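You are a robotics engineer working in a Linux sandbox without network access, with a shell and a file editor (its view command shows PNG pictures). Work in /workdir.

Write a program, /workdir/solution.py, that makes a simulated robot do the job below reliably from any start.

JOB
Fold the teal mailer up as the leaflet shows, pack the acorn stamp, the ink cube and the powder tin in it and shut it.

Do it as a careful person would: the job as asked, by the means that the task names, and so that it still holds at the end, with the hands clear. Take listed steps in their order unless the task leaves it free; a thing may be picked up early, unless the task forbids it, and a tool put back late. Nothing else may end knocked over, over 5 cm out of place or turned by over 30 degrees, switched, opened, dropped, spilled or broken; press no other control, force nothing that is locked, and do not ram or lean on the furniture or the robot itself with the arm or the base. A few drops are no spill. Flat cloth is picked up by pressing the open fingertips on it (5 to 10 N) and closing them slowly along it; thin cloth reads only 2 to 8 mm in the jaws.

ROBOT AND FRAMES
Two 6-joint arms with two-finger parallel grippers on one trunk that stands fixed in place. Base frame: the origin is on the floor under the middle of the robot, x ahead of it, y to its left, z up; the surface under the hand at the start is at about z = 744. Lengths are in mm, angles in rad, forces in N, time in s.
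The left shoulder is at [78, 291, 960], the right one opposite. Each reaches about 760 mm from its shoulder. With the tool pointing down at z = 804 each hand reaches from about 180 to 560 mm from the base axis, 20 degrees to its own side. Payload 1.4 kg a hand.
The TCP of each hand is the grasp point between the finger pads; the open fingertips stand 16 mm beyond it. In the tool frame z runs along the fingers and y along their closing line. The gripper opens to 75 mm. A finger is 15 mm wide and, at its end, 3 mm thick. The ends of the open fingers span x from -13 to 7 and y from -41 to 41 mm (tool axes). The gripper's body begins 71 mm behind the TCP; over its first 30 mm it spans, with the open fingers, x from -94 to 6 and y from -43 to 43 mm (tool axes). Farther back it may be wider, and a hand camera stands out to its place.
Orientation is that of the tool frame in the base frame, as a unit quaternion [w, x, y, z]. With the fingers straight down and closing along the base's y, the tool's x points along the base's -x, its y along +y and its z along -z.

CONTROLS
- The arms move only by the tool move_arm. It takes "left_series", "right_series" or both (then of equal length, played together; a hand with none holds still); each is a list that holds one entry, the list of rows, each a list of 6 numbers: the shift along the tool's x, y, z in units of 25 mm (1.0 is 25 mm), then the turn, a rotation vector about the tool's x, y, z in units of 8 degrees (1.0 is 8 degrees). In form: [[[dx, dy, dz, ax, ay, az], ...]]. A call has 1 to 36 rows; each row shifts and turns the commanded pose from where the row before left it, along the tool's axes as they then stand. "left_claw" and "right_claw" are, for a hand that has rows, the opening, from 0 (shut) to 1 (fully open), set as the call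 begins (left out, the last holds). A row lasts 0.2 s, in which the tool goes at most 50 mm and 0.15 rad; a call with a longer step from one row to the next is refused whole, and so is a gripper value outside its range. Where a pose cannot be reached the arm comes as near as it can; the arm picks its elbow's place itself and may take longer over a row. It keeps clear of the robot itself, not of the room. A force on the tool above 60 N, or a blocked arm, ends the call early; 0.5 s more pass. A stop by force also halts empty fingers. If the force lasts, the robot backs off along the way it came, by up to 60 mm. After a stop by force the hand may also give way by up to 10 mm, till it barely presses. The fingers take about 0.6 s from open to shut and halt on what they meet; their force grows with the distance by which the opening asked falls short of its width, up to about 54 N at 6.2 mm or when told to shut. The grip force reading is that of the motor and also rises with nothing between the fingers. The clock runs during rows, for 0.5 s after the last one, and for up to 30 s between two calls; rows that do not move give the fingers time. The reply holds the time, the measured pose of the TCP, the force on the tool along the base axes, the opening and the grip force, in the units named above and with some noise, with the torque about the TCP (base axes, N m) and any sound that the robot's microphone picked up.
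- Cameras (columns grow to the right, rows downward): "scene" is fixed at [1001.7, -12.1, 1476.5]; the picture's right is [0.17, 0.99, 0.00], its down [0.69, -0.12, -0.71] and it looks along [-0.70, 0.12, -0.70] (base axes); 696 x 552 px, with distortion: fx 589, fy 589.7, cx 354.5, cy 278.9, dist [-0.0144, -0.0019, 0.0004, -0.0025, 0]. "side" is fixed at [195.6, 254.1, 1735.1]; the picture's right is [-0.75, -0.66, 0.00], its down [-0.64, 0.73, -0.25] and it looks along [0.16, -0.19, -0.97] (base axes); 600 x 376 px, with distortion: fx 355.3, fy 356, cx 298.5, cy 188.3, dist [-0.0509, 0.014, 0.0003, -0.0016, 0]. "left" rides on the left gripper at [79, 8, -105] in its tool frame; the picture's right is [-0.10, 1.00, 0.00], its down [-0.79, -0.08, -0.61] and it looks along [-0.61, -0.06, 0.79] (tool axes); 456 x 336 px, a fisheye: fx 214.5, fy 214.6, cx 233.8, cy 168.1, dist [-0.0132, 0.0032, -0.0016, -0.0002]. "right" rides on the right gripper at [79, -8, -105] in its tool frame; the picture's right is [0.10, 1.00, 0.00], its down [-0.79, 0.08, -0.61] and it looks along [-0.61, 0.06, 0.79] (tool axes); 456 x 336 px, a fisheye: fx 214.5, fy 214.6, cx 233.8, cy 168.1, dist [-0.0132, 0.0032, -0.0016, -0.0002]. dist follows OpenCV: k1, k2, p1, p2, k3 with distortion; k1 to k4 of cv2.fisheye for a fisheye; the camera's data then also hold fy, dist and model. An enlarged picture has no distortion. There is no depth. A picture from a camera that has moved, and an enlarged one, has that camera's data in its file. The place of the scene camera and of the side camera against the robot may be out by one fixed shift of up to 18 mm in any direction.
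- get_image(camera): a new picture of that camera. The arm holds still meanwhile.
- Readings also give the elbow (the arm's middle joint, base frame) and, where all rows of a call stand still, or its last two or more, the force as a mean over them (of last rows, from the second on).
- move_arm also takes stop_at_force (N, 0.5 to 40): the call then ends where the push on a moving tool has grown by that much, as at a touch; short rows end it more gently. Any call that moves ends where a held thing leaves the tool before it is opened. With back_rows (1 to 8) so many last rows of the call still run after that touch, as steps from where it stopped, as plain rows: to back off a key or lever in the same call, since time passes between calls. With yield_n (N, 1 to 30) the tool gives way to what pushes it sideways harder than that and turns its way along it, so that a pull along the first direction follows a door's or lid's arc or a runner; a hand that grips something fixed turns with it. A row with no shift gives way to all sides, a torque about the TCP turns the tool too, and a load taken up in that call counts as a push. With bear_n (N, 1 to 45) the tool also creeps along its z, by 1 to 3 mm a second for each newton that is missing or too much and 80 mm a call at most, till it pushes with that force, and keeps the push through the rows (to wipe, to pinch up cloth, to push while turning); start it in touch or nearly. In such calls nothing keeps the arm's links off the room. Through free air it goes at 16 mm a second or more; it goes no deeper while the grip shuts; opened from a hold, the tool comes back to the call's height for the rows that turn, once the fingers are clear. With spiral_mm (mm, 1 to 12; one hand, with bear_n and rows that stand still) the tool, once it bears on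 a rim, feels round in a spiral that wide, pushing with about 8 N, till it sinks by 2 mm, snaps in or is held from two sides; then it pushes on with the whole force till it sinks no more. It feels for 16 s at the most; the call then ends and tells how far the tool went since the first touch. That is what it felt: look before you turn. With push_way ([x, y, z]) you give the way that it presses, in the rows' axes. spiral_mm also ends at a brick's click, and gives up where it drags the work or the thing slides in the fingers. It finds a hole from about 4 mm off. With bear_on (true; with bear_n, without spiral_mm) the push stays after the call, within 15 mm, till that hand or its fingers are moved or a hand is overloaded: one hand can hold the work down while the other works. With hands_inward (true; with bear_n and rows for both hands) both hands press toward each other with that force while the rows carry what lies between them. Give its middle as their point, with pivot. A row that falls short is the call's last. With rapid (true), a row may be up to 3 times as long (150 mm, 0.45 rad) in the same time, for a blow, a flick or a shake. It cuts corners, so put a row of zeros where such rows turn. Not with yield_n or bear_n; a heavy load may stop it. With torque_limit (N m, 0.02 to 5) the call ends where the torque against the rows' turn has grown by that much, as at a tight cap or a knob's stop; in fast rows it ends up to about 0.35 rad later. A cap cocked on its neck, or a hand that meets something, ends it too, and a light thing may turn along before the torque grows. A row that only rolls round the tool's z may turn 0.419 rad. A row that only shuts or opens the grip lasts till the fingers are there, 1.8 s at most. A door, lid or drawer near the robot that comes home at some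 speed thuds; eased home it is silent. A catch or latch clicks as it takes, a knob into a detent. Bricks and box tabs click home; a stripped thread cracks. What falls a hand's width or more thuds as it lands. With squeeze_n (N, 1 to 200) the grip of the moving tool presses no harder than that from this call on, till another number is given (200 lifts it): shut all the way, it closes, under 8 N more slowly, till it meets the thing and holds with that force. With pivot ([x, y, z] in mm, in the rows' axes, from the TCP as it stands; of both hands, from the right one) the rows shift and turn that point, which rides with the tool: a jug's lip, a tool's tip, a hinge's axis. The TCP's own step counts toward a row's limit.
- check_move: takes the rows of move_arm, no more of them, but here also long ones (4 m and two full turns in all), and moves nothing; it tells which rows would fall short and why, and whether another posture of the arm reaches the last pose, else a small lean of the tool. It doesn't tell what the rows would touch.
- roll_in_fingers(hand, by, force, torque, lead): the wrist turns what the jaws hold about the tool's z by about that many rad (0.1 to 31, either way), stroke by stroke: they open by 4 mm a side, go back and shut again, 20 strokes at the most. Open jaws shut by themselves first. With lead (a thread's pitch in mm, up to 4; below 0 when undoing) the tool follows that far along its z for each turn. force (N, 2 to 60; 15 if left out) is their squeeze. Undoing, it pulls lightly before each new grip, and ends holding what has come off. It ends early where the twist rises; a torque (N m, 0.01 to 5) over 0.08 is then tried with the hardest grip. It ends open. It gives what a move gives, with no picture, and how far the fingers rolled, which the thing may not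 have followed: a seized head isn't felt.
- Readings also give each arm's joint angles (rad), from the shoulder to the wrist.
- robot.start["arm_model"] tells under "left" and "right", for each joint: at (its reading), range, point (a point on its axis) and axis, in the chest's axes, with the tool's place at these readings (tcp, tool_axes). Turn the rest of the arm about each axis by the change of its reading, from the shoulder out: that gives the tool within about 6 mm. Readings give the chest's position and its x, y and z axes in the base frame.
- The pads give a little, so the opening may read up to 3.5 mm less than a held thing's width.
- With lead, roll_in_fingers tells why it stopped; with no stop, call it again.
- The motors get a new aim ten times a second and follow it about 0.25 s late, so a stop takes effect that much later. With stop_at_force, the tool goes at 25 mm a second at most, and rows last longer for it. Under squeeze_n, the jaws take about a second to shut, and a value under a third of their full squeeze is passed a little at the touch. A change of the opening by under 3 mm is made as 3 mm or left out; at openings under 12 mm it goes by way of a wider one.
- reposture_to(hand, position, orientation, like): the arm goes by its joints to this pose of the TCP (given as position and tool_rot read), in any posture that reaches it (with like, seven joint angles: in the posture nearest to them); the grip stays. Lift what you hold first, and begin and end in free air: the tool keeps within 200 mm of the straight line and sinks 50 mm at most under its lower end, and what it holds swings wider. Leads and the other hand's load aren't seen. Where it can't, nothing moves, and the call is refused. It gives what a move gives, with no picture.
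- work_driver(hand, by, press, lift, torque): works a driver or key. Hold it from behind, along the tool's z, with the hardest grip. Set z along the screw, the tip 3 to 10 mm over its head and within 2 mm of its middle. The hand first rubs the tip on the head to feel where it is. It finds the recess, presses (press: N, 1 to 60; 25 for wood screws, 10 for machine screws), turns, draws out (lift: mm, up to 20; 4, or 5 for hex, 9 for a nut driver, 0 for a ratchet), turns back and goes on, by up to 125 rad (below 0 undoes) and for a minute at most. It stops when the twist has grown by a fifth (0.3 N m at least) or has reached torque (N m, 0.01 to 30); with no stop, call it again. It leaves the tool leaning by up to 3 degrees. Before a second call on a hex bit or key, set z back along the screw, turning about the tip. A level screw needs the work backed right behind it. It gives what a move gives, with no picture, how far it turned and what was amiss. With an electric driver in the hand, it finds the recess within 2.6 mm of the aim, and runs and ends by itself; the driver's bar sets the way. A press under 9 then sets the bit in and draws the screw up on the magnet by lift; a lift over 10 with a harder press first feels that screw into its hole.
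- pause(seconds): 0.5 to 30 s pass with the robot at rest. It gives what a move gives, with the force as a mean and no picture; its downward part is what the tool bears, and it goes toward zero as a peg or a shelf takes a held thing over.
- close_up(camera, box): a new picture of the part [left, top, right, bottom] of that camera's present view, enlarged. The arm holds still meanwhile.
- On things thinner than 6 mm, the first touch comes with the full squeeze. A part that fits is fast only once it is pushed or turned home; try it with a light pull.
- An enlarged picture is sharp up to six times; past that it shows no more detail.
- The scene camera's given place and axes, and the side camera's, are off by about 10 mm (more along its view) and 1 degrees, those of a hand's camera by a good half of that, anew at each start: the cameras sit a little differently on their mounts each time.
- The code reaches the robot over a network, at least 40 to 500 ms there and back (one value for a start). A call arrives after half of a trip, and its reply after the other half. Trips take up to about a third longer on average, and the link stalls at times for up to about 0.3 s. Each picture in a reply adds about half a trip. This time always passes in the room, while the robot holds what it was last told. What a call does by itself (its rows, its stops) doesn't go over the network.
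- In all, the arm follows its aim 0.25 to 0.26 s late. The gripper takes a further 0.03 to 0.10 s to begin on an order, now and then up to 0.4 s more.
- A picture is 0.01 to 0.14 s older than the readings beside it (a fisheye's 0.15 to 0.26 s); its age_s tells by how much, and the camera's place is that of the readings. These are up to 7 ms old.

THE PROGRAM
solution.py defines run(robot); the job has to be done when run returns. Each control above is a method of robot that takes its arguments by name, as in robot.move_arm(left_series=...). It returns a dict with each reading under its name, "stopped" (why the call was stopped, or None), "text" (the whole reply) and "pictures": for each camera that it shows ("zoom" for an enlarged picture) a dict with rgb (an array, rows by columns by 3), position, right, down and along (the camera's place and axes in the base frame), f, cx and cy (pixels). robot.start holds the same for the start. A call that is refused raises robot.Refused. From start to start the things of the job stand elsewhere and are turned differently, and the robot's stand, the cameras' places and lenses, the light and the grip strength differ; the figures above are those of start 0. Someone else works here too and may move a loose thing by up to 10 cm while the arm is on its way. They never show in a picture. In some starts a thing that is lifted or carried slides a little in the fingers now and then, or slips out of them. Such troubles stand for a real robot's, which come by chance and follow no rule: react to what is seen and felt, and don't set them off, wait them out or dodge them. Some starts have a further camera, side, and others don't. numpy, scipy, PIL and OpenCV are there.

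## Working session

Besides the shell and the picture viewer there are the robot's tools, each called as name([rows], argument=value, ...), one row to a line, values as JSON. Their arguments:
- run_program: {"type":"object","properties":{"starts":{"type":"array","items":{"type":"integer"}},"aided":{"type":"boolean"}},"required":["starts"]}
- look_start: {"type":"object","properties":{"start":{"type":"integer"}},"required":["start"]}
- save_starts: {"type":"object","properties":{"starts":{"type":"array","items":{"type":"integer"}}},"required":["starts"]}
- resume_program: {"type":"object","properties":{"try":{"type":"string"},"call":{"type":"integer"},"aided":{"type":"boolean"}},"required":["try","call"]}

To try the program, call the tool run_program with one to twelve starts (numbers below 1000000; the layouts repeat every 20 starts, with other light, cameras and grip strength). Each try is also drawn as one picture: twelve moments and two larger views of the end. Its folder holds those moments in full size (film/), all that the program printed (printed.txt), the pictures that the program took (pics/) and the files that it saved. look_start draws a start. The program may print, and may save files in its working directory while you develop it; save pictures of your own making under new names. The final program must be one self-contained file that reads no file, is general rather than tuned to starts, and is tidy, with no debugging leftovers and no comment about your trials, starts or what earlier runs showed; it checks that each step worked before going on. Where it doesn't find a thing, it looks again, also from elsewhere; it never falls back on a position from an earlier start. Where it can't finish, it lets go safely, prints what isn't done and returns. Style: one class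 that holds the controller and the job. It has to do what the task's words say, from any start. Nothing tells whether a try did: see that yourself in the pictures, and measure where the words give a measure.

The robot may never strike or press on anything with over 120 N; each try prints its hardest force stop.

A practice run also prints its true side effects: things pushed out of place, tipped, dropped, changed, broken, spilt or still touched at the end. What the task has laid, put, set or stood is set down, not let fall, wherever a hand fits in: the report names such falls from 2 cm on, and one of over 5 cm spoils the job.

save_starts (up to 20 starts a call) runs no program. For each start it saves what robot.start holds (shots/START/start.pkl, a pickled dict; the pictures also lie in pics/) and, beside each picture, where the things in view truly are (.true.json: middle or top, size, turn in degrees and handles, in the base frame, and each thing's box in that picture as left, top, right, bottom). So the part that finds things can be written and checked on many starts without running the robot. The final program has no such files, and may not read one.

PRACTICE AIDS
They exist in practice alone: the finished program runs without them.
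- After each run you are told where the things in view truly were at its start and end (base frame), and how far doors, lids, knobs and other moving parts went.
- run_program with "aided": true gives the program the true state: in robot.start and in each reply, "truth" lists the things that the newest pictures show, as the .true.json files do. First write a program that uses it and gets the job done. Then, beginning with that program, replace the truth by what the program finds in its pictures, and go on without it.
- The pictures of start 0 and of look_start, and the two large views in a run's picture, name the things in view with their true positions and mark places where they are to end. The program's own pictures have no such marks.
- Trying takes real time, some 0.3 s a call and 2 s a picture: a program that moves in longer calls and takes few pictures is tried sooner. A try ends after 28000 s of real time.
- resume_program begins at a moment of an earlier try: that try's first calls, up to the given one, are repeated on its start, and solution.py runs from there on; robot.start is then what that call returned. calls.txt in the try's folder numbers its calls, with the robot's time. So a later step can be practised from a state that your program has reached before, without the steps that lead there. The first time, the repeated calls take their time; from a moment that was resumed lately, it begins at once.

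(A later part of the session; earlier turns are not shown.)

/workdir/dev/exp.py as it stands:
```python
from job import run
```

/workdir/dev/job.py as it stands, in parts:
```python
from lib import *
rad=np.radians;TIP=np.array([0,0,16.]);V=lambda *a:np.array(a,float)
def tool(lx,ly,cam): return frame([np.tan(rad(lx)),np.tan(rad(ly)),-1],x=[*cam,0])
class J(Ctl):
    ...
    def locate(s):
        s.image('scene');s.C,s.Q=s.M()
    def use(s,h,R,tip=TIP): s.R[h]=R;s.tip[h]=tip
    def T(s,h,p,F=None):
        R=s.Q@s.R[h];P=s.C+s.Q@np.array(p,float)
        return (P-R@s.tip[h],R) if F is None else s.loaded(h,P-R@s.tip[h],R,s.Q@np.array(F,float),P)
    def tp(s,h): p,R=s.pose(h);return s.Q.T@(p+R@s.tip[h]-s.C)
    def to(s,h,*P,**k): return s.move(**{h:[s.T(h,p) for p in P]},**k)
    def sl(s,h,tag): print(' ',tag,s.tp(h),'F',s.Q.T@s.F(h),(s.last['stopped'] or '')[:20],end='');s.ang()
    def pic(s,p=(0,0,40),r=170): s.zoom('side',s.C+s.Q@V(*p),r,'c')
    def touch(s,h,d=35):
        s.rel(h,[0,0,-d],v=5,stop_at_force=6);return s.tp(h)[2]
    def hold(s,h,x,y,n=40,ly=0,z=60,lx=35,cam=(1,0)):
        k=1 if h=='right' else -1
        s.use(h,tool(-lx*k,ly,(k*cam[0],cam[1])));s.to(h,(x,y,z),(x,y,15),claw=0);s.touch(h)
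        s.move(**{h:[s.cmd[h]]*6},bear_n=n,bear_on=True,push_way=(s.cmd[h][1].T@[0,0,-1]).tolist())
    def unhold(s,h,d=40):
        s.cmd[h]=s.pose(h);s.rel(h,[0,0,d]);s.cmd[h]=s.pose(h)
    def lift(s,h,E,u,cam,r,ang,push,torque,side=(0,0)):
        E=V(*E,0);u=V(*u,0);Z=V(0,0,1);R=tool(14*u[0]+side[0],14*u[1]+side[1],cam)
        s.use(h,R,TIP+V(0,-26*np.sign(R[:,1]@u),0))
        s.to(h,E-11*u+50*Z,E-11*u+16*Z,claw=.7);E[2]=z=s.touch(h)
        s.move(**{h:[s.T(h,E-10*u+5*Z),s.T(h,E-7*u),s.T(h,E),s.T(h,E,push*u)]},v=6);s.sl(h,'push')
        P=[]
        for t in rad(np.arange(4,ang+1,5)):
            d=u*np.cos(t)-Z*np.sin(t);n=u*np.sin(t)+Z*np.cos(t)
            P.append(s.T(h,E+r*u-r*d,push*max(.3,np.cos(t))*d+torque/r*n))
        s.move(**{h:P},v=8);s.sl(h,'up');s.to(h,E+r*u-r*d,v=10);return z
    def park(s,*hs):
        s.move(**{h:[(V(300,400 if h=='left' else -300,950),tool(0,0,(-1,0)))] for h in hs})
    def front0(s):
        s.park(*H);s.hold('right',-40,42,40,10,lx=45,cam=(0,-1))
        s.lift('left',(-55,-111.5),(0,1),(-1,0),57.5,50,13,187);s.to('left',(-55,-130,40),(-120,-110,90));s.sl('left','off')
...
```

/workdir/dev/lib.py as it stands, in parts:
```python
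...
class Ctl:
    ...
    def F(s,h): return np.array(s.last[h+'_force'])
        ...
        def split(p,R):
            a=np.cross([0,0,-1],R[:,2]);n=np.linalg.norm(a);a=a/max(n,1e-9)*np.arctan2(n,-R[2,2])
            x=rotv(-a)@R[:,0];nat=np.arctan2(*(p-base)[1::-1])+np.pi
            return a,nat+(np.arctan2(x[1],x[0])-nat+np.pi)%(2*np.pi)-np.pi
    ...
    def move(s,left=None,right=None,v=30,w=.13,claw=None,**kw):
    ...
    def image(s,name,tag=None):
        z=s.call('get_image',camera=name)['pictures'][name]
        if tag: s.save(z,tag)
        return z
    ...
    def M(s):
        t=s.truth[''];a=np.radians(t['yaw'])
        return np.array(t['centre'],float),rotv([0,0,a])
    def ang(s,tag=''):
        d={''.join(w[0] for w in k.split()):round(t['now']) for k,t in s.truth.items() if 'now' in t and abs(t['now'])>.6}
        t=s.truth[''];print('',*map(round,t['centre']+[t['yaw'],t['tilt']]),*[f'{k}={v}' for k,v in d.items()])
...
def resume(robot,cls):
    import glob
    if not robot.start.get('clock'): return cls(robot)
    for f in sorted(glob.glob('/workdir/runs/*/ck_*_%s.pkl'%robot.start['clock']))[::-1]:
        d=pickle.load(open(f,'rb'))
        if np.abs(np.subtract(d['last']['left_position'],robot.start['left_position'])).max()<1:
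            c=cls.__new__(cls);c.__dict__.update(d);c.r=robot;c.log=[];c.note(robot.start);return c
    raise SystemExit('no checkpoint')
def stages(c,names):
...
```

View /workdir/start0/pics/000_scene.png

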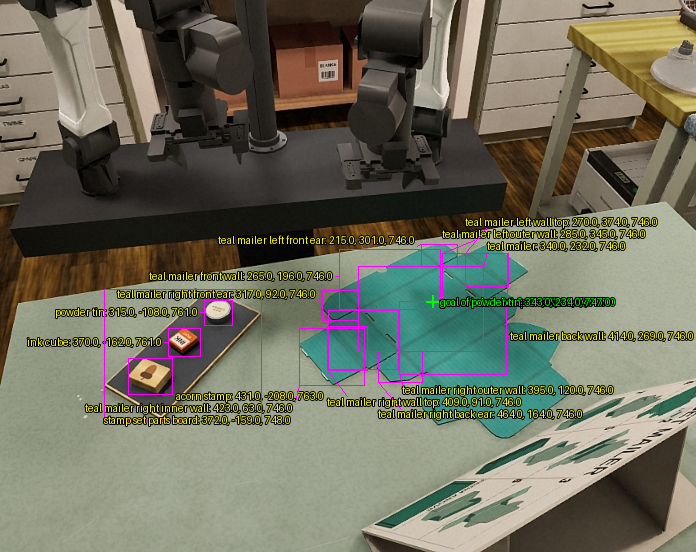

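View /workdir/v/leaf.png

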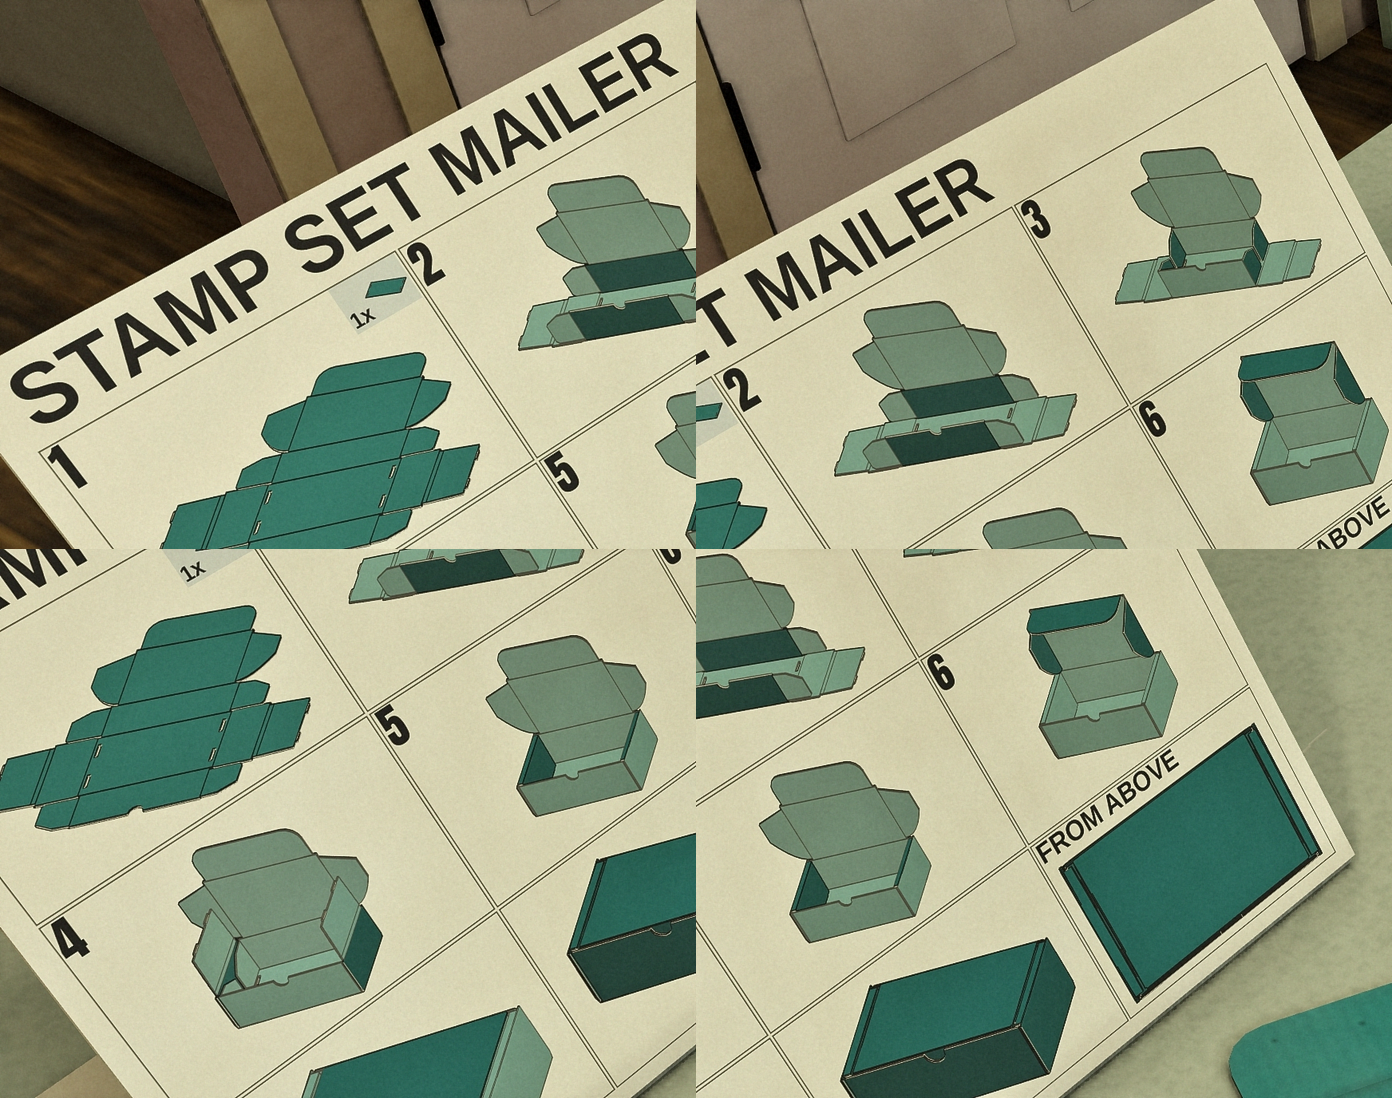

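```bash
cd /workdir/dev && sed -i "s/s.hold('right',-40,42,40,10,lx=45,cam=(0,-1))/s.hold('right',-30,44,40,4,lx=45,cam=(0,-1))/" job.py && time python dry.py 374,121,-84
```

```text
## 374,121,-84
front0:39 lift:29  arm 2 (6, 9)
front0:39 lift:34  arm 5 (6, 9)
real	0m1.229s
user	0m1.373s
sys	0m0.052s
```

```bash
cd /workdir/dev && sed -i "s/s.hold('right',-30,44,40,4,lx=45,cam=(0,-1))/s.hold('right',-30,44,40,-3,lx=45,cam=(0,-1))/" job.py && time python dry.py 374,121,-84
```

```text
## 374,121,-84
front0:39 lift:29  arm 7 (6, 9)
front0:39 lift:34  arm 9 (6, 9)
real	0m1.227s
user	0m1.377s
sys	0m0.048s
```

run_program(starts=[14], aided=true)

```text
start 14: the program ran to its end; ended at 120 s after 67 calls; force stops 0; side effects: so mailer is still touched; picture: runs/024_start14/film.png
truly, at the start (base frame, mm): teal mailer middle [374.0, 121.0, 737.0], turned -84.0 degrees; acorn stamp middle [485.0, -214.0, 753.0], turned 34.0 degrees; teal mailer inside top [378.0, 121.0, 738.0], turned -84.0 degrees; ink cube middle [522.0, -275.0, 751.0], turned 20.0 degrees; powder tin middle [549.0, -341.0, 752.0], turned 38.0 degrees; teal mailer front wall middle [292.0, 112.0, 737.0], turned to 0.0 degrees (shut 90.0, open 0.0); teal mailer right front ear middle [305.0, -3.0, 737.0], turned to -0.0 degrees (shut 90.0, open 0.0); teal mailer right outer wall middle [387.0, -3.0, 737.0], turned to -0.0 degrees (shut 90.0, open 0.0); teal mailer back wall middle [457.0, 130.0, 737.0], turned to -0.0 degrees (shut 90.0, open 0.0); teal mailer right wall top middle [390.0, -36.0, 737.0], turned to 0.0 degrees (shut 90.0, open 0.0); teal mailer left front ear middle [280.0, 228.0, 737.0], turned to -0.0 degrees (shut 90.0, open 0.0); teal mailer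 left outer wall middle [361.0, 245.0, 737.0], turned to -0.0 degrees (shut 90.0, open 0.0); teal mailer right back ear middle [467.0, 14.0, 737.0], turned to 0.0 degrees (shut 90.0, open 0.0); teal mailer right inner wall middle [394.0, -67.0, 737.0], turned to 0.0 degrees (shut 90.0, open 0.0); teal mailer left wall top middle [357.0, 277.0, 737.0], turned to 0.0 degrees (shut 90.0, open 0.0); teal mailer left back ear middle [443.0, 245.0, 737.0], turned to 0.0 degrees (shut 90.0, open 0.0)
truly, at the end (base frame, mm): teal mailer middle [378.0, 124.0, 737.0], turned -85.0 degrees; acorn stamp middle [485.0, -214.0, 753.0], turned 34.0 degrees; teal mailer inside top [382.0, 124.0, 738.0], turned -85.0 degrees; ink cube middle [522.0, -275.0, 751.0], turned 20.0 degrees; powder tin middle [549.0, -341.0, 752.0], turned 38.0 degrees; teal mailer right outer wall middle [389.0, -1.0, 737.0], turned to 0.0 degrees (shut 90.0, open 0.0); teal mailer right back ear middle [470.0, 16.0, 737.0], turned to 0.0 degrees (shut 90.0, open 0.0); teal mailer right wall top middle [392.0, -33.0, 737.0], turned to -0.1 degrees (shut 90.0, open 0.0); teal mailer back wall middle [461.0, 132.0, 737.0], turned to 0.0 degrees (shut 90.0, open 0.0); teal mailer right front ear middle [307.0, 1.0, 737.0], turned to -0.0 degrees (shut 90.0, open 0.0); teal mailer right inner wall middle [395.0, -64.0, 737.0], turned to 0.1 degrees (shut 90.0, open 0.0); teal mailer front wall middle [295.0, 116.0, 737.0], turned to 0.1 degrees (shut 90.0, open 0.0); teal mailer left front ear middle [286.0, 232.0, 737.0], turned to -0.0 degrees (shut 90.0, open 0.0); teal mailer right lid wing middle [552.0, 34.0, 737.0], turned to 0.0 degrees (shut 90.0, open 0.0); teal mailer lid middle [541.0, 139.0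, 737.0], turned to -0.0 degrees (shut 90.0, open 0.0); teal mailer left outer wall middle [366.0, 248.0, 737.0], turned to 0.6 degrees (shut 90.0, open 0.0)
truly, parts that move: teal mailer front wall turns from 90 (shut) to 0 (open) degrees: 0 at the start, -0.6 to 0.1 on the way, 0.1 at the end; teal mailer right front ear turns from 90 (shut) to 0 (open) degrees: -0 at the start, -0 to -0 on the way, -0 at the end; teal mailer right outer wall turns from 90 (shut) to 0 (open) degrees: -0 at the start, -0 to 0.6 on the way, 0 at the end; teal mailer back wall turns from 90 (shut) to 0 (open) degrees: -0 at the start, -0 to 0.2 on the way, 0 at the end; teal mailer right wall top turns from 90 (shut) to 0 (open) degrees: 0 at the start, -0.1 to 0 on the way, -0.1 at the end; teal mailer left front ear turns from 90 (shut) to 0 (open) degrees: -0 at the start, -0 to -0 on the way, -0 at the end; teal mailer left outer wall turns from 90 (shut) to 0 (open) degrees: -0 at the start, -0 to 0.6 on the way, 0.6 at the end; teal mailer right back ear turns from 90 (shut) to 0 (open) degrees: 0 at the start, 0 to 0 on the way, 0 at the end
== front0 from call 1
  push [ -54.8 -105.9    2.5] F [ -3.7 -14.    1.2]  374 121 737 -84 0
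  up [-43.9 -61.7  49.3] F [ 2.   1.  -2.6]  378 123 737 -85 0
  off [-119.2 -108.1   89.9] F [ 0.1  0.6 -0.8]  377 123 737 -85 0
 377 123 737 -85 0
== back1 from call 12
  push [-127.9  175.     0.8] F [-6.8  5.3  0. ]  377 122 737 -85 0
  up [-83.8 175.1  49.5] F [-2.3 -3.8  1.1]  377 122 737 -85 0 llw=86
  down [-86.2 175.5  19.5] F [-0.4 -0.4  1.1]  377 122 737 -85 0 llw=42
  pinch [-84.4 174.7  17.1] F [ 1.1  5.5 -0.6]  377 122 737 -85 0 llw=42
  55 [-83.8 109.3 109. ] F [ 1.   2.2 -0.1]  377 123 737 -85 0 llw=42
  24 [-85.2 158.1  66.3] F [-0.7 -3.7  0.9]  377 123 737 -85 0 llw=42
  off [-84.8 128.  111.1] F [ 0.4  2.6 -2. ]  377 123 737 -85 0 llw=42
 377 123 737 -85 0 llw=42
== back2 from call 30
  8 [-101.3  172.5   17.7] F [-1.9  0.1  0. ]  377 123 737 -85 0 llw=58
  45 [-69.2 138.8  86.1] F [ 0.7 -1.9 -0.8]  377 123 737 -85 0 llw=59
  95 [-68.1  43.7 122.1] F [-1.1  2.7  0.2]  377 123 737 -85 0 llw=59
  42 [-67.6 143.   85.2] F [ 1.5 -6.1  1.7]  377 123 737 -85 0 llw=59
 377 123 737 -85 0 llw=59
== back3 from call 38
  130 [-68.  -22.8  99.4] F [-1.3  1.2  0. ]  377 123 737 -85 0 llw=59
  165 [-68.4 -62.5  38.7] F [0.2 0.4 1.5]  377 123 737 -85 0 llw=59
  178 [-68.5 -67.5  11.2] F [ 0.3 -1.2  1.6]  377 123 737 -85 0 llw=59
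  75 [-68.   84.8 121.9] F [ 1.2 -4.   0.6]  377 123 737 -85 0 llw=59
 377 123 737 -85 0 llw=59
== front1 from call 50
 377 123 737 -85 0 llw=59
== front2 from call 56
  75 [-57.9 -63.7  53.9] F [-0.9 -2.6 -0.7]  378 124 737 -85 0 llw=59
  140 [-60.9 -27.4  34.3] F [-1.5 -2.2  1.5]  378 124 737 -85 0 llw=59
  170 [-60.2 -17.2  16. ] F [ 0.9 -1.3  1.2]  378 124 737 -85 0 llw=59
  185 [-60.5 -15.4   5.7] F [-0.5 -1.7  1.3]  378 124 737 -85 0 llw=59
  195 [-60.7 -16.1   2.9] F [-3.  -6.7 26.5]  378 124 737 -85 0 llw=59
  60 [-60.  -78.7  38. ] F [-1.7 -0.7 -0.3]  378 124 737 -85 0 llw=59
 378 124 737 -85 0 llw=59
== end at call 67
```

```bash
cd /workdir
cat > dev/t_needle.py <<'E'
from job import *
def run(robot):
    s=J(robot);h='left';s.park(*H);s.hold('right',-25,44,40,-3,lx=45,cam=(0,-1))
    u=V(0,1,0);Z=V(0,0,1);r=57.5
    for tilt,down,push,claw in [(7,4,10,.7),(7,4,7,.7),(7,4,5,.7),(14,4,10,.7),(14,4,7,.7),(7,8,7,.7),(7,0,7,.7),(7,0,10,.7),(0,4,7,0),(0,4,10,0),(12,4,7,0),(12,4,10,0),(-10,4,10,0),(25,2,7,.7)]:
        s.C,s.Q=s.M();E=V(-50,-111.5,0);R=tool(0,tilt,(-1,0))
        s.use(h,R,TIP+V(0,(-26 if claw else 2.5)*np.sign(R[:,1]@u),0))
        s.to(h,E-9*u+30*Z,E-9*u+14*Z,claw=claw);E[2]=z=s.touch(h);f0=s.Q.T@s.F(h)
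        s.move(left=[s.T(h,E-9*u+4*Z),s.T(h,E-7*u,-down*Z),s.T(h,E,-down*Z+(down+3)*u),s.T(h,E,push*u-down/2*Z)],v=6)
        print(tilt,down,push,claw,'z0 %.1f'%z,'Fz %.0f'%f0[2],'push',s.tp(h)-E,s.Q.T@s.F(h));o=''
        for t in rad([1,3,5,7,9]):
            d=u*np.cos(t)-Z*np.sin(t);n=u*np.sin(t)+Z*np.cos(t)
            s.move(left=[s.T(h,E+r*u-r*d,push*d+3.3*t/.17*n)],v=8);e=s.tp(h)-E;F=s.Q.T@s.F(h)
            o+=' | %.1f %.1f a%.1f F%.0f,%.0f'%(e[1],e[2],s.truth['front wall']['now'],F[1],F[2])
        print('   ',o);s.to(h,E-12*u+10*Z)
    s.ang()
E
echo "from t_needle import run" > dev/exp.py
```

```text
(no output)
```

run_program(starts=[14], aided=true)

```text
start 14: the program ran to its end; ended at 163 s after 131 calls; force stops 0; side effects: so mailer is still touched; picture: runs/025_start14/film.png
truly, at the start (base frame, mm): teal mailer middle [374.0, 121.0, 737.0], turned -84.0 degrees; acorn stamp middle [485.0, -214.0, 753.0], turned 34.0 degrees; teal mailer inside top [378.0, 121.0, 738.0], turned -84.0 degrees; ink cube middle [522.0, -275.0, 751.0], turned 20.0 degrees; powder tin middle [549.0, -341.0, 752.0], turned 38.0 degrees; teal mailer front wall middle [292.0, 112.0, 737.0], turned to 0.0 degrees (shut 90.0, open 0.0); teal mailer right front ear middle [305.0, -3.0, 737.0], turned to -0.0 degrees (shut 90.0, open 0.0); teal mailer right outer wall middle [387.0, -3.0, 737.0], turned to -0.0 degrees (shut 90.0, open 0.0); teal mailer back wall middle [457.0, 130.0, 737.0], turned to -0.0 degrees (shut 90.0, open 0.0); teal mailer right wall top middle [390.0, -36.0, 737.0], turned to 0.0 degrees (shut 90.0, open 0.0); teal mailer left front ear middle [280.0, 228.0, 737.0], turned to -0.0 degrees (shut 90.0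, open 0.0); teal mailer left outer wall middle [361.0, 245.0, 737.0], turned to -0.0 degrees (shut 90.0, open 0.0); teal mailer right back ear middle [467.0, 14.0, 737.0], turned to 0.0 degrees (shut 90.0, open 0.0); teal mailer right inner wall middle [394.0, -67.0, 737.0], turned to 0.0 degrees (shut 90.0, open 0.0); teal mailer left wall top middle [357.0, 277.0, 737.0], turned to 0.0 degrees (shut 90.0, open 0.0); teal mailer left back ear middle [443.0, 245.0, 737.0], turned to 0.0 degrees (shut 90.0, open 0.0)
truly, at the end (base frame, mm): teal mailer middle [377.0, 128.0, 737.0], turned -85.0 degrees; acorn stamp middle [485.0, -214.0, 753.0], turned 34.0 degrees; teal mailer inside top [381.0, 128.0, 738.0], turned -85.0 degrees; ink cube middle [522.0, -275.0, 751.0], turned 20.0 degrees; powder tin middle [549.0, -341.0, 752.0], turned 38.0 degrees; teal mailer back wall middle [460.0, 135.0, 737.0], turned to 0.0 degrees (shut 90.0, open 0.0); teal mailer front wall middle [295.0, 120.0, 737.0], turned to -0.0 degrees (shut 90.0, open 0.0); teal mailer left front ear middle [285.0, 236.0, 737.0], turned to -0.0 degrees (shut 90.0, open 0.0); teal mailer left back ear middle [448.0, 250.0, 737.0], turned to 0.0 degrees (shut 90.0, open 0.0); teal mailer left outer wall middle [366.0, 252.0, 737.0], turned to 0.1 degrees (shut 90.0, open 0.0); teal mailer lid middle [541.0, 142.0, 737.0], turned to 0.5 degrees (shut 90.0, open 0.0); teal mailer left wall top middle [363.0, 284.0, 737.0], turned to -0.0 degrees (shut 90.0, open 0.0); teal mailer left lid wing middle [532.0, 247.0, 737.0], turned to -0.0 degrees (shut 90.0, open 0.0); teal mailer right back ear middle [469.0, 19.0, 737.0], turned to 0.0 degrees (shut 90.0, open 0.0); teal mailer right outer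 wall middle [388.0, 3.0, 737.0], turned to 0.2 degrees (shut 90.0, open 0.0); teal mailer left inner wall middle [360.0, 316.0, 737.0], turned to -0.0 degrees (shut 90.0, open 0.0)
truly, parts that move: teal mailer front wall turns from 90 (shut) to 0 (open) degrees: 0 at the start, 0 to 6.7 on the way, -0 at the end; teal mailer right front ear turns from 90 (shut) to 0 (open) degrees: -0 at the start, -0 to -0 on the way, -0 at the end; teal mailer right outer wall turns from 90 (shut) to 0 (open) degrees: -0 at the start, -0 to 0.3 on the way, 0.2 at the end; teal mailer back wall turns from 90 (shut) to 0 (open) degrees: -0 at the start, -0 to 2 on the way, 0 at the end; teal mailer right wall top turns from 90 (shut) to 0 (open) degrees: 0 at the start, 0 to 0 on the way, 0 at the end; teal mailer left front ear turns from 90 (shut) to 0 (open) degrees: -0 at the start, -0 to -0 on the way, -0 at the end; teal mailer left outer wall turns from 90 (shut) to 0 (open) degrees: -0 at the start, -0 to 0.3 on the way, 0.1 at the end; teal mailer right back ear turns from 90 (shut) to 0 (open) degrees: 0 at the start, 0 to 0 on the way, 0 at the end
7 4 10 0.7 z0 -0.2 Fz 1 push [0.5 4.9 0.6] [ -0.8 -11.1   1.6]
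     | 5.0 1.2 a-0.0 F-9,-2 | 5.2 3.3 a0.2 F-10,-3 | 5.2 5.2 a0.8 F-8,-3 | 5.3 7.2 a1.6 F-9,-2 | 5.6 9.4 a2.7 F-10,-3
7 4 7 0.7 z0 -0.3 Fz 3 push [0.6 3.8 0.5] [ 1.3 -5.6  0.9]
     | 4.2 0.9 a0.7 F-6,-2 | 3.9 2.9 a0.7 F-5,-2 | 4.5 5.8 a1.3 F-7,-4 | 4.4 7.8 a2.1 F-7,-3 | 4.9 9.4 a3.9 F-8,-3
7 4 5 0.7 z0 -0.2 Fz 1 push [ 1.2  3.2 -0.1] [ 2.3 -4.   2.4]
     | 3.6 0.8 a0.5 F-7,0 | 3.7 2.4 a0.5 F-4,-2 | 3.7 4.5 a1.0 F-5,-2 | 3.7 6.2 a1.6 F-5,-2 | 4.2 8.5 a3.4 F-5,-2
14 4 10 0.7 z0 0.7 Fz 2 push [3.2 5.1 1.4] [ -1.6 -10.8  -0.3]
     | 5.0 2.5 a0.1 F-9,-2 | 5.3 4.1 a0.7 F-9,1 | 5.8 6.4 a1.4 F-9,-3 | 5.7 8.4 a2.5 F-10,-2 | 6.1 11.1 a4.8 F-10,-2
14 4 7 0.7 z0 0.6 Fz 3 push [2.2 3.3 0.6] [-1.4 -7.6  0.7]
     | 3.5 1.6 a0.2 F-6,-2 | 3.4 3.6 a0.6 F-4,-2 | 3.8 5.6 a1.3 F-6,-3 | 3.9 7.5 a2.4 F-7,-1 | 4.5 9.3 a3.9 F-7,-2
7 8 7 0.7 z0 -0.3 Fz -0 push [2.6 3.7 0. ] [-0.1 -6.3  1.6]
     | 4.0 1.4 a0.5 F-3,-3 | 4.3 3.2 a0.6 F-7,-3 | 4.3 5.8 a1.5 F-7,-3 | 4.3 8.2 a3.7 F-7,0 | 4.9 10.1 a4.6 F-5,-5
7 0 7 0.7 z0 -0.2 Fz 2 push [0.6 4.  0.6] [-0.4 -6.9 -1.1]
     | 4.1 0.8 a0.4 F-7,-1 | 4.5 2.9 a0.5 F-7,-3 | 4.6 5.0 a1.3 F-6,-2 | 4.7 8.0 a3.6 F-7,-3 | 5.0 8.9 a4.2 F-8,-2
7 0 10 0.7 z0 -0.3 Fz 0 push [1.3 5.3 1.2] [ -3.1 -10.6   1. ]
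     | 5.6 1.8 a0.3 F-9,-1 | 5.6 3.7 a0.6 F-9,-2 | 5.8 5.4 a1.5 F-9,-2 | 6.0 8.4 a3.7 F-8,-2 | 6.4 10.0 a4.8 F-7,-2
0 4 7 0 z0 -1.1 Fz 1 push [2.8 2.8 0.2] [-1.4 -8.8  1.8]
     | 3.1 1.5 a0.9 F-6,-2 | 2.9 2.8 a1.4 F-8,-0 | 3.1 4.9 a2.0 F-9,0 | 3.8 7.0 a3.3 F-6,-4 | 3.9 9.2 a5.0 F-5,-2
0 4 10 0 z0 -1.0 Fz 1 push [1.1 3.1 0.4] [ -1.1 -10.    1.6]
     | 3.3 1.2 a1.1 F-11,-2 | 3.4 2.6 a1.8 F-11,-2 | 3.7 4.3 a2.2 F-10,-2 | 4.1 6.5 a3.8 F-10,-1 | 4.4 9.3 a5.8 F-9,-2
12 4 7 0 z0 1.1 Fz 1 push [1.5 2.6 0.8] [ 1.9 -5.3  0.3]
     | 2.9 1.1 a0.3 F-5,-2 | 3.0 2.6 a0.9 F-7,-2 | 3.1 4.4 a1.5 F-6,-2 | 3.5 7.1 a3.3 F-7,-2 | 4.0 9.1 a4.4 F-6,-4
12 4 10 0 z0 1.0 Fz 2 push [3.3 3.8 1.2] [ 2.5 -7.8  0.5]
     | 4.2 2.0 a0.7 F-8,-2 | 4.2 3.4 a1.1 F-9,-2 | 4.5 5.8 a2.4 F-9,-3 | 4.7 8.3 a4.2 F-7,-2 | 4.9 9.8 a5.2 F-10,-2
-10 4 10 0 z0 -1.7 Fz 4 push [1.3 3.  0.1] [ 1.5 -7.3 -0.5]
     | 2.9 1.2 a1.4 F-10,-1 | 2.9 2.4 a1.9 F-9,-1 | 3.2 5.0 a3.6 F-9,-2 | 3.7 6.7 a5.0 F-9,-3 | 4.2 9.5 a6.7 F-11,-2
25 2 7 0.7 z0 2.3 Fz 0 push [-0.7 -6.2  0.2] [  4.2 -14.5  16.2]
     | 20.0 8.7 a-0.0 F0,2 | 22.4 11.0 a-0.0 F-0,-1 | 23.1 13.7 a-0.0 F-1,-3 | 25.1 16.4 a-0.0 F-0,-1 | 25.9 19.2 a-0.0 F-1,-2
 377 128 737 -85 0
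```

```bash
cd /workdir
cp dev/job.py dev/job_old1.py
python - <<'E'
s=open('/workdir/dev/job.py').read()
a=s.index('    def lift(');b=s.index('    def park(');c=s.index('    def front0(')
s=s[:a]+s[b:c]+'''    def needle(s,h,E,u,R,r,ang,push,lift):
        E=V(*E,0);u=V(*u,0);s.use(h,R)
        s.to(h,E-13*u+60*Z,E-13*u+16*Z,claw=0);E[2]=z=s.touch(h);E-=2.5*u
        s.move(**{h:[s.T(h,E-10*u+4*Z),s.T(h,E-8*u,-4*Z),s.T(h,E,-4*Z+7*u),s.T(h,E,push*u-2*Z)]},v=6);s.sl(h,'push')
        P=[]
        for t in rad(np.arange(5,ang+1,5)):
            d=u*np.cos(t)-Z*np.sin(t);n=u*np.sin(t)+Z*np.cos(t)
            P.append(s.T(h,E+r*u-r*d,push*d+lift*n))
        s.move(**{h:P},v=8);s.sl(h,'up')
        s.to(h,E+r*u-(r+12)*d,v=15);s.sl(h,'off');return z
    def sweep(s,h,O,u,r,a,b,deep,lift,R=None):
        """O hinge point, u way from the flat edge to the hinge, r edge radius"""
        O=V(*O,0);u=V(*u,0);P=[]
        for t in np.linspace(a,b,int(abs(a-b)/8)+2):
            if R: s.use(h,R(t))
            t=rad(t);d=u*np.cos(t)-Z*np.sin(t);n=u*np.sin(t)+Z*np.cos(t)
            p=O-r*d-deep*Z-4*u if t<np.pi/2 else O-(r-deep)*d-4*n
            P.append(s.T(h,p,lift*n+lift*max(0,np.cos(t))*d))
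        s.move(**{h:P},v=15);s.sl(h,b)
    def front(s):
        h='left';s.park(*H);s.hold('right',40,40,40,-5)
        s.needle(h,(-50,-111.5),(0,1),tool(12,-8,(-1,0)),57.5,80,8,3.3)
        s.use(h,tool(25,10,(-1,0)));s.to(h,(-50,-120,65),(-50,-120,14))
        for a,b in (35,90),(90,150),(150,170),(170,180): s.sweep(h,(-50,-54),(0,1),57.5,a,b,18,3.3)
        s.sweep(h,(-50,-54),(0,1),57.5,170,70,18,0);s.to(h,(-50,-85,100));s.sl(h,'done')
    def back1(s):
        h='left';s.unhold('right');s.locate();s.hold('right',60,-5,40)
        s.to(h,(-110,100,110))
        s.needle(h,(-107,203),(0,-1),tool(20,10,(-1,0)),149,75,6,1.5);s.image('right','r')
    def back2(s):
        h='left';s.unhold('right');s.hold('right',180,0,30)
        s.use(h,tool(40,0,(-1,0)));s.to(h,(-107,205,150),(-107,205,45))
        for a,b in (28,60),(60,90),(90,120),(120,145): s.sweep(h,(-100,54),(0,-1),149,a,b,25,1.5)
        s.pic();t=rad(147)
        s.to(h,*[(x,54+r*np.cos(t),4+r*np.sin(t)) for x,r in((-65,115),(-60,50))],v=10);s.sl(h,'slid')
        for z in 20,12,5: s.to(h,(-60,8,z),v=5);s.sl(h,z)
        s.pic();s.image('right','r')
        s.to(h,(-60,12,35),(-170,0,60),(-190,0,100),v=15);s.sl(h,'done');s.pic();s.image('right','r')
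def run(robot):
    stages(resume(robot,J),'front back1 back2'.split())
'''
s=s.replace('V=lambda *a:np.array(a,float)','V=lambda *a:np.array(a,float);Z=V(0,0,1)')
open('/workdir/dev/job.py','w').write(s)
E
echo "from job import run" > dev/exp.py; cd dev; python dry.py 374,121,-84
```

```text
## 374,121,-84
```

run_program(starts=[14], aided=true)

```text
start 14: the program ran to its end; ended at 92 s after 51 calls; force stops 0; side effects: so mailer right inner is still touched; picture: runs/026_start14/film.png
truly, at the start (base frame, mm): teal mailer middle [374.0, 121.0, 737.0], turned -84.0 degrees; acorn stamp middle [485.0, -214.0, 753.0], turned 34.0 degrees; teal mailer inside top [378.0, 121.0, 738.0], turned -84.0 degrees; ink cube middle [522.0, -275.0, 751.0], turned 20.0 degrees; powder tin middle [549.0, -341.0, 752.0], turned 38.0 degrees; teal mailer front wall middle [292.0, 112.0, 737.0], turned to 0.0 degrees (shut 90.0, open 0.0); teal mailer right front ear middle [305.0, -3.0, 737.0], turned to -0.0 degrees (shut 90.0, open 0.0); teal mailer right outer wall middle [387.0, -3.0, 737.0], turned to -0.0 degrees (shut 90.0, open 0.0); teal mailer back wall middle [457.0, 130.0, 737.0], turned to -0.0 degrees (shut 90.0, open 0.0); teal mailer right wall top middle [390.0, -36.0, 737.0], turned to 0.0 degrees (shut 90.0, open 0.0); teal mailer left front ear middle [280.0, 228.0, 737.0], turned to -0.0 degrees (shut 90.0, open 0.0); teal mailer left outer wall middle [361.0, 245.0, 737.0], turned to -0.0 degrees (shut 90.0, open 0.0); teal mailer right back ear middle [467.0, 14.0, 737.0], turned to 0.0 degrees (shut 90.0, open 0.0); teal mailer right inner wall middle [394.0, -67.0, 737.0], turned to 0.0 degrees (shut 90.0, open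 0.0); teal mailer left wall top middle [357.0, 277.0, 737.0], turned to 0.0 degrees (shut 90.0, open 0.0); teal mailer left back ear middle [443.0, 245.0, 737.0], turned to 0.0 degrees (shut 90.0, open 0.0)
truly, at the end (base frame, mm): teal mailer middle [374.0, 123.0, 737.0], turned -84.0 degrees; acorn stamp middle [485.0, -214.0, 753.0], turned 34.0 degrees; teal mailer inside top [378.0, 123.0, 738.0], turned -84.0 degrees; ink cube middle [522.0, -275.0, 751.0], turned 20.0 degrees; powder tin middle [549.0, -341.0, 752.0], turned 38.0 degrees; teal mailer right inner wall middle [394.0, -65.0, 737.0], turned to 0.2 degrees (shut 90.0, open 0.0); teal mailer right wall top middle [391.0, -34.0, 737.0], turned to -0.2 degrees (shut 90.0, open 0.0); teal mailer right outer wall middle [387.0, -1.0, 737.0], turned to -0.0 degrees (shut 90.0, open 0.0); teal mailer left inner wall middle [354.0, 311.0, 737.0], turned to 0.0 degrees (shut 90.0, open 0.0); teal mailer right back ear middle [468.0, 16.0, 737.0], turned to 0.0 degrees (shut 90.0, open 0.0); teal mailer right front ear middle [305.0, -1.0, 737.0], turned to 0.0 degrees (shut 90.0, open 0.0); teal mailer left wall top middle [357.0, 279.0, 737.0], turned to -0.0 degrees (shut 90.0, open 0.0); teal mailer left outer wall middle [361.0, 247.0, 737.0], turned to 0.0 degrees (shut 90.0, open 0.0); teal mailer left front ear middle [281.0, 230.0, 737.0], turned to -0.0 degrees (shut 90.0, open 0.0); teal mailer left back ear middle [443.0, 247.0, 737.0], turned to 0.0 degrees (shut 90.0, open 0.0); teal mailer right lid wing middle [550.0, 35.0, 737.0], turned to 0.0 degrees (shut 90.0, open 0.0)
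truly, parts that move: teal mailer front wall turns from 90 (shut) to 0 (open) degrees: 0 at the start, 0 to 0 on the way, 0 at the end; teal mailer right front ear turns from 90 (shut) to 0 (open) degrees: -0 at the start, -0 to -0 on the way, 0 at the end; teal mailer right outer wall turns from 90 (shut) to 0 (open) degrees: -0 at the start, -0 to -0 on the way, -0 at the end; teal mailer back wall turns from 90 (shut) to 0 (open) degrees: -0 at the start, -0 to -0 on the way, 0 at the end; teal mailer right wall top turns from 90 (shut) to 0 (open) degrees: 0 at the start, -0.2 to 0 on the way, -0.2 at the end; teal mailer left front ear turns from 90 (shut) to 0 (open) degrees: -0 at the start, -0 to -0 on the way, -0 at the end; teal mailer left outer wall turns from 90 (shut) to 0 (open) degrees: -0 at the start, -0 to -0 on the way, 0 at the end; teal mailer right back ear turns from 90 (shut) to 0 (open) degrees: 0 at the start, 0 to 0 on the way, 0 at the end
== front from call 1
  push [ -51.4 -109.8    0.4] F [-1.  -9.5  2.2]  374 121 737 -84 0
  up [-45.  -42.2  54.1] F [-1.5 -3.4  0. ]  374 121 737 -84 0
  off [-49.5 -67.7  68.2] F [ 0.8  1.5 -0.4]  374 122 737 -84 0
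  90 [-45.7 -41.6  45.3] F [-0.4 -1.7  0. ]  374 122 737 -84 0
  150 [-50.1 -18.4  23.6] F [ 0.4 -0.8 -1.1]  374 122 737 -84 0
  170 [-51.  -18.7   9. ] F [ 0.3 -1.8  0.8]  374 122 737 -84 0
  180 [-51.4 -19.3   4.1] F [-3.1 -5.1 16. ]  374 122 737 -84 0
  70 [-48.8 -78.6  35.8] F [ 0.1  1.2 -0.6]  374 122 737 -84 0
  done [-49.  -85.9  99.5] F [ 0.3  1.6 -1.3]  374 122 737 -84 0
 374 122 737 -84 0
== back1 from call 18
  push [-107.3  201.7    0.2] F [-1.6  5.6  6.6]  374 122 737 -84 0
  up [-111.3   71.8  135.9] F [1.  2.7 1.3]  374 123 737 -84 0
  off [-107.6   97.   156.1] F [ 0.  -1.5 -1.7]  374 123 737 -84 0
 374 123 737 -84 0
== back2 from call 31
  60 [-101.3  123.5  102.1] F [-1.   6.5 -0.6]  374 123 737 -84 0
  90 [-100.3   49.6  121.9] F [-1.2  2.4  0.4]  374 123 737 -84 0
  120 [-100.1  -12.5  107.7] F [-0.6  2.3 -0.4]  374 123 737 -84 0
  145 [-101.1  -50.9   73.4] F [0.4 1.2 0.1]  374 123 737 -84 0
  slid [-59.7  10.   31.3] F [ 0.1 -3.4  0.7]  374 123 737 -84 0
  20 [-60.4   6.9  20.7] F [ 0.2 -0.2  0.4]  374 123 737 -84 0
  12 [-60.1   6.8  12.8] F [0.4 0.4 0.8]  374 123 737 -84 0
  5 [-59.9   7.1   6. ] F [-0.1  0.6  1.7]  374 123 737 -84 0
  done [-188.9   -1.6   99.5] F [ 0.4 -0.5 -1.1]  374 123 737 -84 0
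 374 123 737 -84 0
== end at call 51
```

```bash
cd /workdir && cat > dev/t_needle.py <<'E'
from job import *
def run(robot):
    s=J(robot);h='left';s.park(*H);s.hold('right',40,40,40,-5)
    u=V(0,1,0);r=57.5
    for lx,tilt,push,cam in [(0,-8,8,-1),(12,-8,8,-1),(12,0,8,-1),(12,10,8,-1),(6,-8,8,-1),(6,4,8,-1),(0,4,8,-1),(-6,-8,8,-1),(-6,4,8,-1),(20,4,8,-1)]:
      o=''
      for fast in 0,1:
        s.C,s.Q=s.M();E=V(-50,-114,0);s.use(h,tool(lx,tilt,(cam,0)))
        s.to(h,E-9*u+20*Z,E-9*u+14*Z,claw=0);E[2]=z=s.touch(h);down=4
        s.move(left=[s.T(h,E-9*u+4*Z),s.T(h,E-7*u,-down*Z),s.T(h,E,-down*Z+(down+3)*u),s.T(h,E,push*u-down/2*Z)],v=6)
        o+=' z0 %.1f'%z+str((s.tp(h)-E)[1:])
        for T in ([[5,9]] if fast else [[1],[3],[5],[7],[9]]):
            P=[]
            for t in rad(T):
                d=u*np.cos(t)-Z*np.sin(t);n=u*np.sin(t)+Z*np.cos(t);P.append(s.T(h,E+r*u-r*d,push*d+3.3*(1 if fast else t/.17)*n))
            s.move(left=P,v=8);o+=' %.1f'%s.truth['front wall']['now']
        s.to(h,E-12*u+10*Z)
      print(lx,tilt,o)
    s.ang()
E
echo "from t_needle import run" > dev/exp.py
```

```text
(no output)
```

run_program(starts=[14], aided=true)

```text
start 14: the program ran to its end; ended at 195 s after 145 calls; force stops 0; side effects: so mailer is still touched; picture: runs/027_start14/film.png
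truly, at the start (base frame, mm): teal mailer middle [374.0, 121.0, 737.0], turned -84.0 degrees; acorn stamp middle [485.0, -214.0, 753.0], turned 34.0 degrees; teal mailer inside top [378.0, 121.0, 738.0], turned -84.0 degrees; ink cube middle [522.0, -275.0, 751.0], turned 20.0 degrees; powder tin middle [549.0, -341.0, 752.0], turned 38.0 degrees; teal mailer front wall middle [292.0, 112.0, 737.0], turned to 0.0 degrees (shut 90.0, open 0.0); teal mailer right front ear middle [305.0, -3.0, 737.0], turned to -0.0 degrees (shut 90.0, open 0.0); teal mailer right outer wall middle [387.0, -3.0, 737.0], turned to -0.0 degrees (shut 90.0, open 0.0); teal mailer back wall middle [457.0, 130.0, 737.0], turned to -0.0 degrees (shut 90.0, open 0.0); teal mailer right wall top middle [390.0, -36.0, 737.0], turned to 0.0 degrees (shut 90.0, open 0.0); teal mailer left front ear middle [280.0, 228.0, 737.0], turned to -0.0 degrees (shut 90.0, open 0.0); teal mailer left outer wall middle [361.0, 245.0, 737.0], turned to -0.0 degrees (shut 90.0, open 0.0); teal mailer right back ear middle [467.0, 14.0, 737.0], turned to 0.0 degrees (shut 90.0, open 0.0); teal mailer right inner wall middle [394.0, -67.0, 737.0], turned to 0.0 degrees (shut 90.0, open 0.0); teal mailer left wall top middle [357.0, 277.0, 737.0], turned to 0.0 degrees (shut 90.0, open 0.0); teal mailer left back ear middle [443.0, 245.0, 737.0], turned to 0.0 degrees (shut 90.0, open 0.0)
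truly, at the end (base frame, mm): teal mailer middle [378.0, 130.0, 737.0], turned -85.0 degrees; acorn stamp middle [485.0, -214.0, 753.0], turned 34.0 degrees; teal mailer inside top [382.0, 131.0, 738.0], turned -85.0 degrees; ink cube middle [522.0, -275.0, 751.0], turned 20.0 degrees; powder tin middle [549.0, -341.0, 752.0], turned 38.0 degrees; teal mailer back wall middle [460.0, 138.0, 737.0], turned to 0.0 degrees (shut 90.0, open 0.0); teal mailer right back ear middle [469.0, 22.0, 737.0], turned to 0.0 degrees (shut 90.0, open 0.0); teal mailer left front ear middle [286.0, 239.0, 737.0], turned to 0.0 degrees (shut 90.0, open 0.0); teal mailer front wall middle [295.0, 123.0, 737.0], turned to 1.1 degrees (shut 90.0, open 0.0); teal mailer right outer wall middle [389.0, 6.0, 737.0], turned to 0.0 degrees (shut 90.0, open 0.0); teal mailer right wall top middle [391.0, -27.0, 737.0], turned to -0.0 degrees (shut 90.0, open 0.0); teal mailer lid middle [541.0, 145.0, 737.0], turned to -0.0 degrees (shut 90.0, open 0.0); teal mailer right lid wing middle [551.0, 39.0, 737.0], turned to -0.0 degrees (shut 90.0, open 0.0); teal mailer right front ear middle [306.0, 7.0, 737.0], turned to 0.0 degrees (shut 90.0, open 0.0); teal mailer right inner wall middle [394.0, -58.0, 737.0], turned to -0.0 degrees (shut 90.0, open 0.0); teal mailer left outer wall middle [366.0, 255.0, 737.0], turned to 0.0 degrees (shut 90.0, open 0.0)
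truly, parts that move: teal mailer front wall turns from 90 (shut) to 0 (open) degrees: 0 at the start, 0 to 9.1 on the way, 1.1 at the end; teal mailer right front ear turns from 90 (shut) to 0 (open) degrees: -0 at the start, -0 to -0 on the way, 0 at the end; teal mailer right outer wall turns from 90 (shut) to 0 (open) degrees: -0 at the start, -0 to 0.1 on the way, 0 at the end; teal mailer back wall turns from 90 (shut) to 0 (open) degrees: -0 at the start, -0 to -0 on the way, 0 at the end; teal mailer right wall top turns from 90 (shut) to 0 (open) degrees: 0 at the start, 0 to 0 on the way, -0 at the end; teal mailer left front ear turns from 90 (shut) to 0 (open) degrees: -0 at the start, -0 to -0 on the way, 0 at the end; teal mailer left outer wall turns from 90 (shut) to 0 (open) degrees: -0 at the start, -0 to 0.1 on the way, 0 at the end; teal mailer right back ear turns from 90 (shut) to 0 (open) degrees: 0 at the start, 0 to 0 on the way, 0 at the end
0 -8  z0 -1.1[ 3.  -0.2] 1.1 2.6 4.2 6.3 8.6 z0 -1.3[ 3.  -0.2] 8.7
12 -8  z0 -0.1[4.6 0.2] -0.0 -0.0 -0.0 -0.0 -0.0 z0 -0.2[4.8 0.4] -0.0
12 0  z0 0.7[5.1 0.2] -0.0 0.8 0.5 0.5 0.5 z0 0.4[4.  0.4] -0.0
12 10  z0 1.8[4.1 1.7] -0.0 2.2 4.1 0.4 0.4 z0 1.8[4.6 2. ] -0.0
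6 -8  z0 -1.1[4.6 0.6] 1.4 2.7 4.8 6.4 8.8 z0 -0.8[3.6 0.1] 8.8
6 4  z0 0.0[4.2 0.8] 0.8 0.9 0.7 0.7 0.7 z0 0.2[4.3 0.5] 0.6
0 4  z0 -0.7[3.3 0.3] 0.7 2.7 4.5 6.7 8.8 z0 -0.8[3.5 1.2] 9.0
-6 -8  z0 -0.7[ 2.7 -0.3] 1.3 2.1 4.1 5.9 7.9 z0 -0.7[2.4 0.1] 9.1
-6 4  z0 -0.3[2.8 0.5] 0.1 1.4 3.4 5.1 7.4 z0 0.1[ 3.2 -0. ] 7.8
20 4  z0 1.9[5.5 0.6] 0.2 1.4 1.0 1.0 1.0 z0 1.9[5.4 0.4] 1.1
 378 130 737 -85 0 fw=1
```

```bash
cd /workdir
echo "from job import run" > dev/exp.py; cd dev
sed -i "s/s.hold('right',40,40,40,-5)/s.hold('right',55,42,40,-5)/; s/s.needle(h,(-50,-111.5),(0,1),tool(12,-8,(-1,0))/s.needle(h,(-50,-111.5),(0,1),tool(0,-8,(-1,0))/; s/tool(20,10,(-1,0)),149/tool(0,10,(1,0)),149/" job.py; python dry.py 374,121,-84
```

```text
## 374,121,-84
front:48 needle:35  arm 10 (6, 6)
```

```bash
cd /workdir/dev; sed -i "s/s.use(h,tool(40,0,(-1,0)));s.to(h,(-107,205,150)/s.use(h,tool(15,0,(1,0)));s.to(h,(-107,205,150)/" job.py; python dry.py 374,121,-84
```

```text
## 374,121,-84
front:48 needle:35  arm 10 (6, 6)
```

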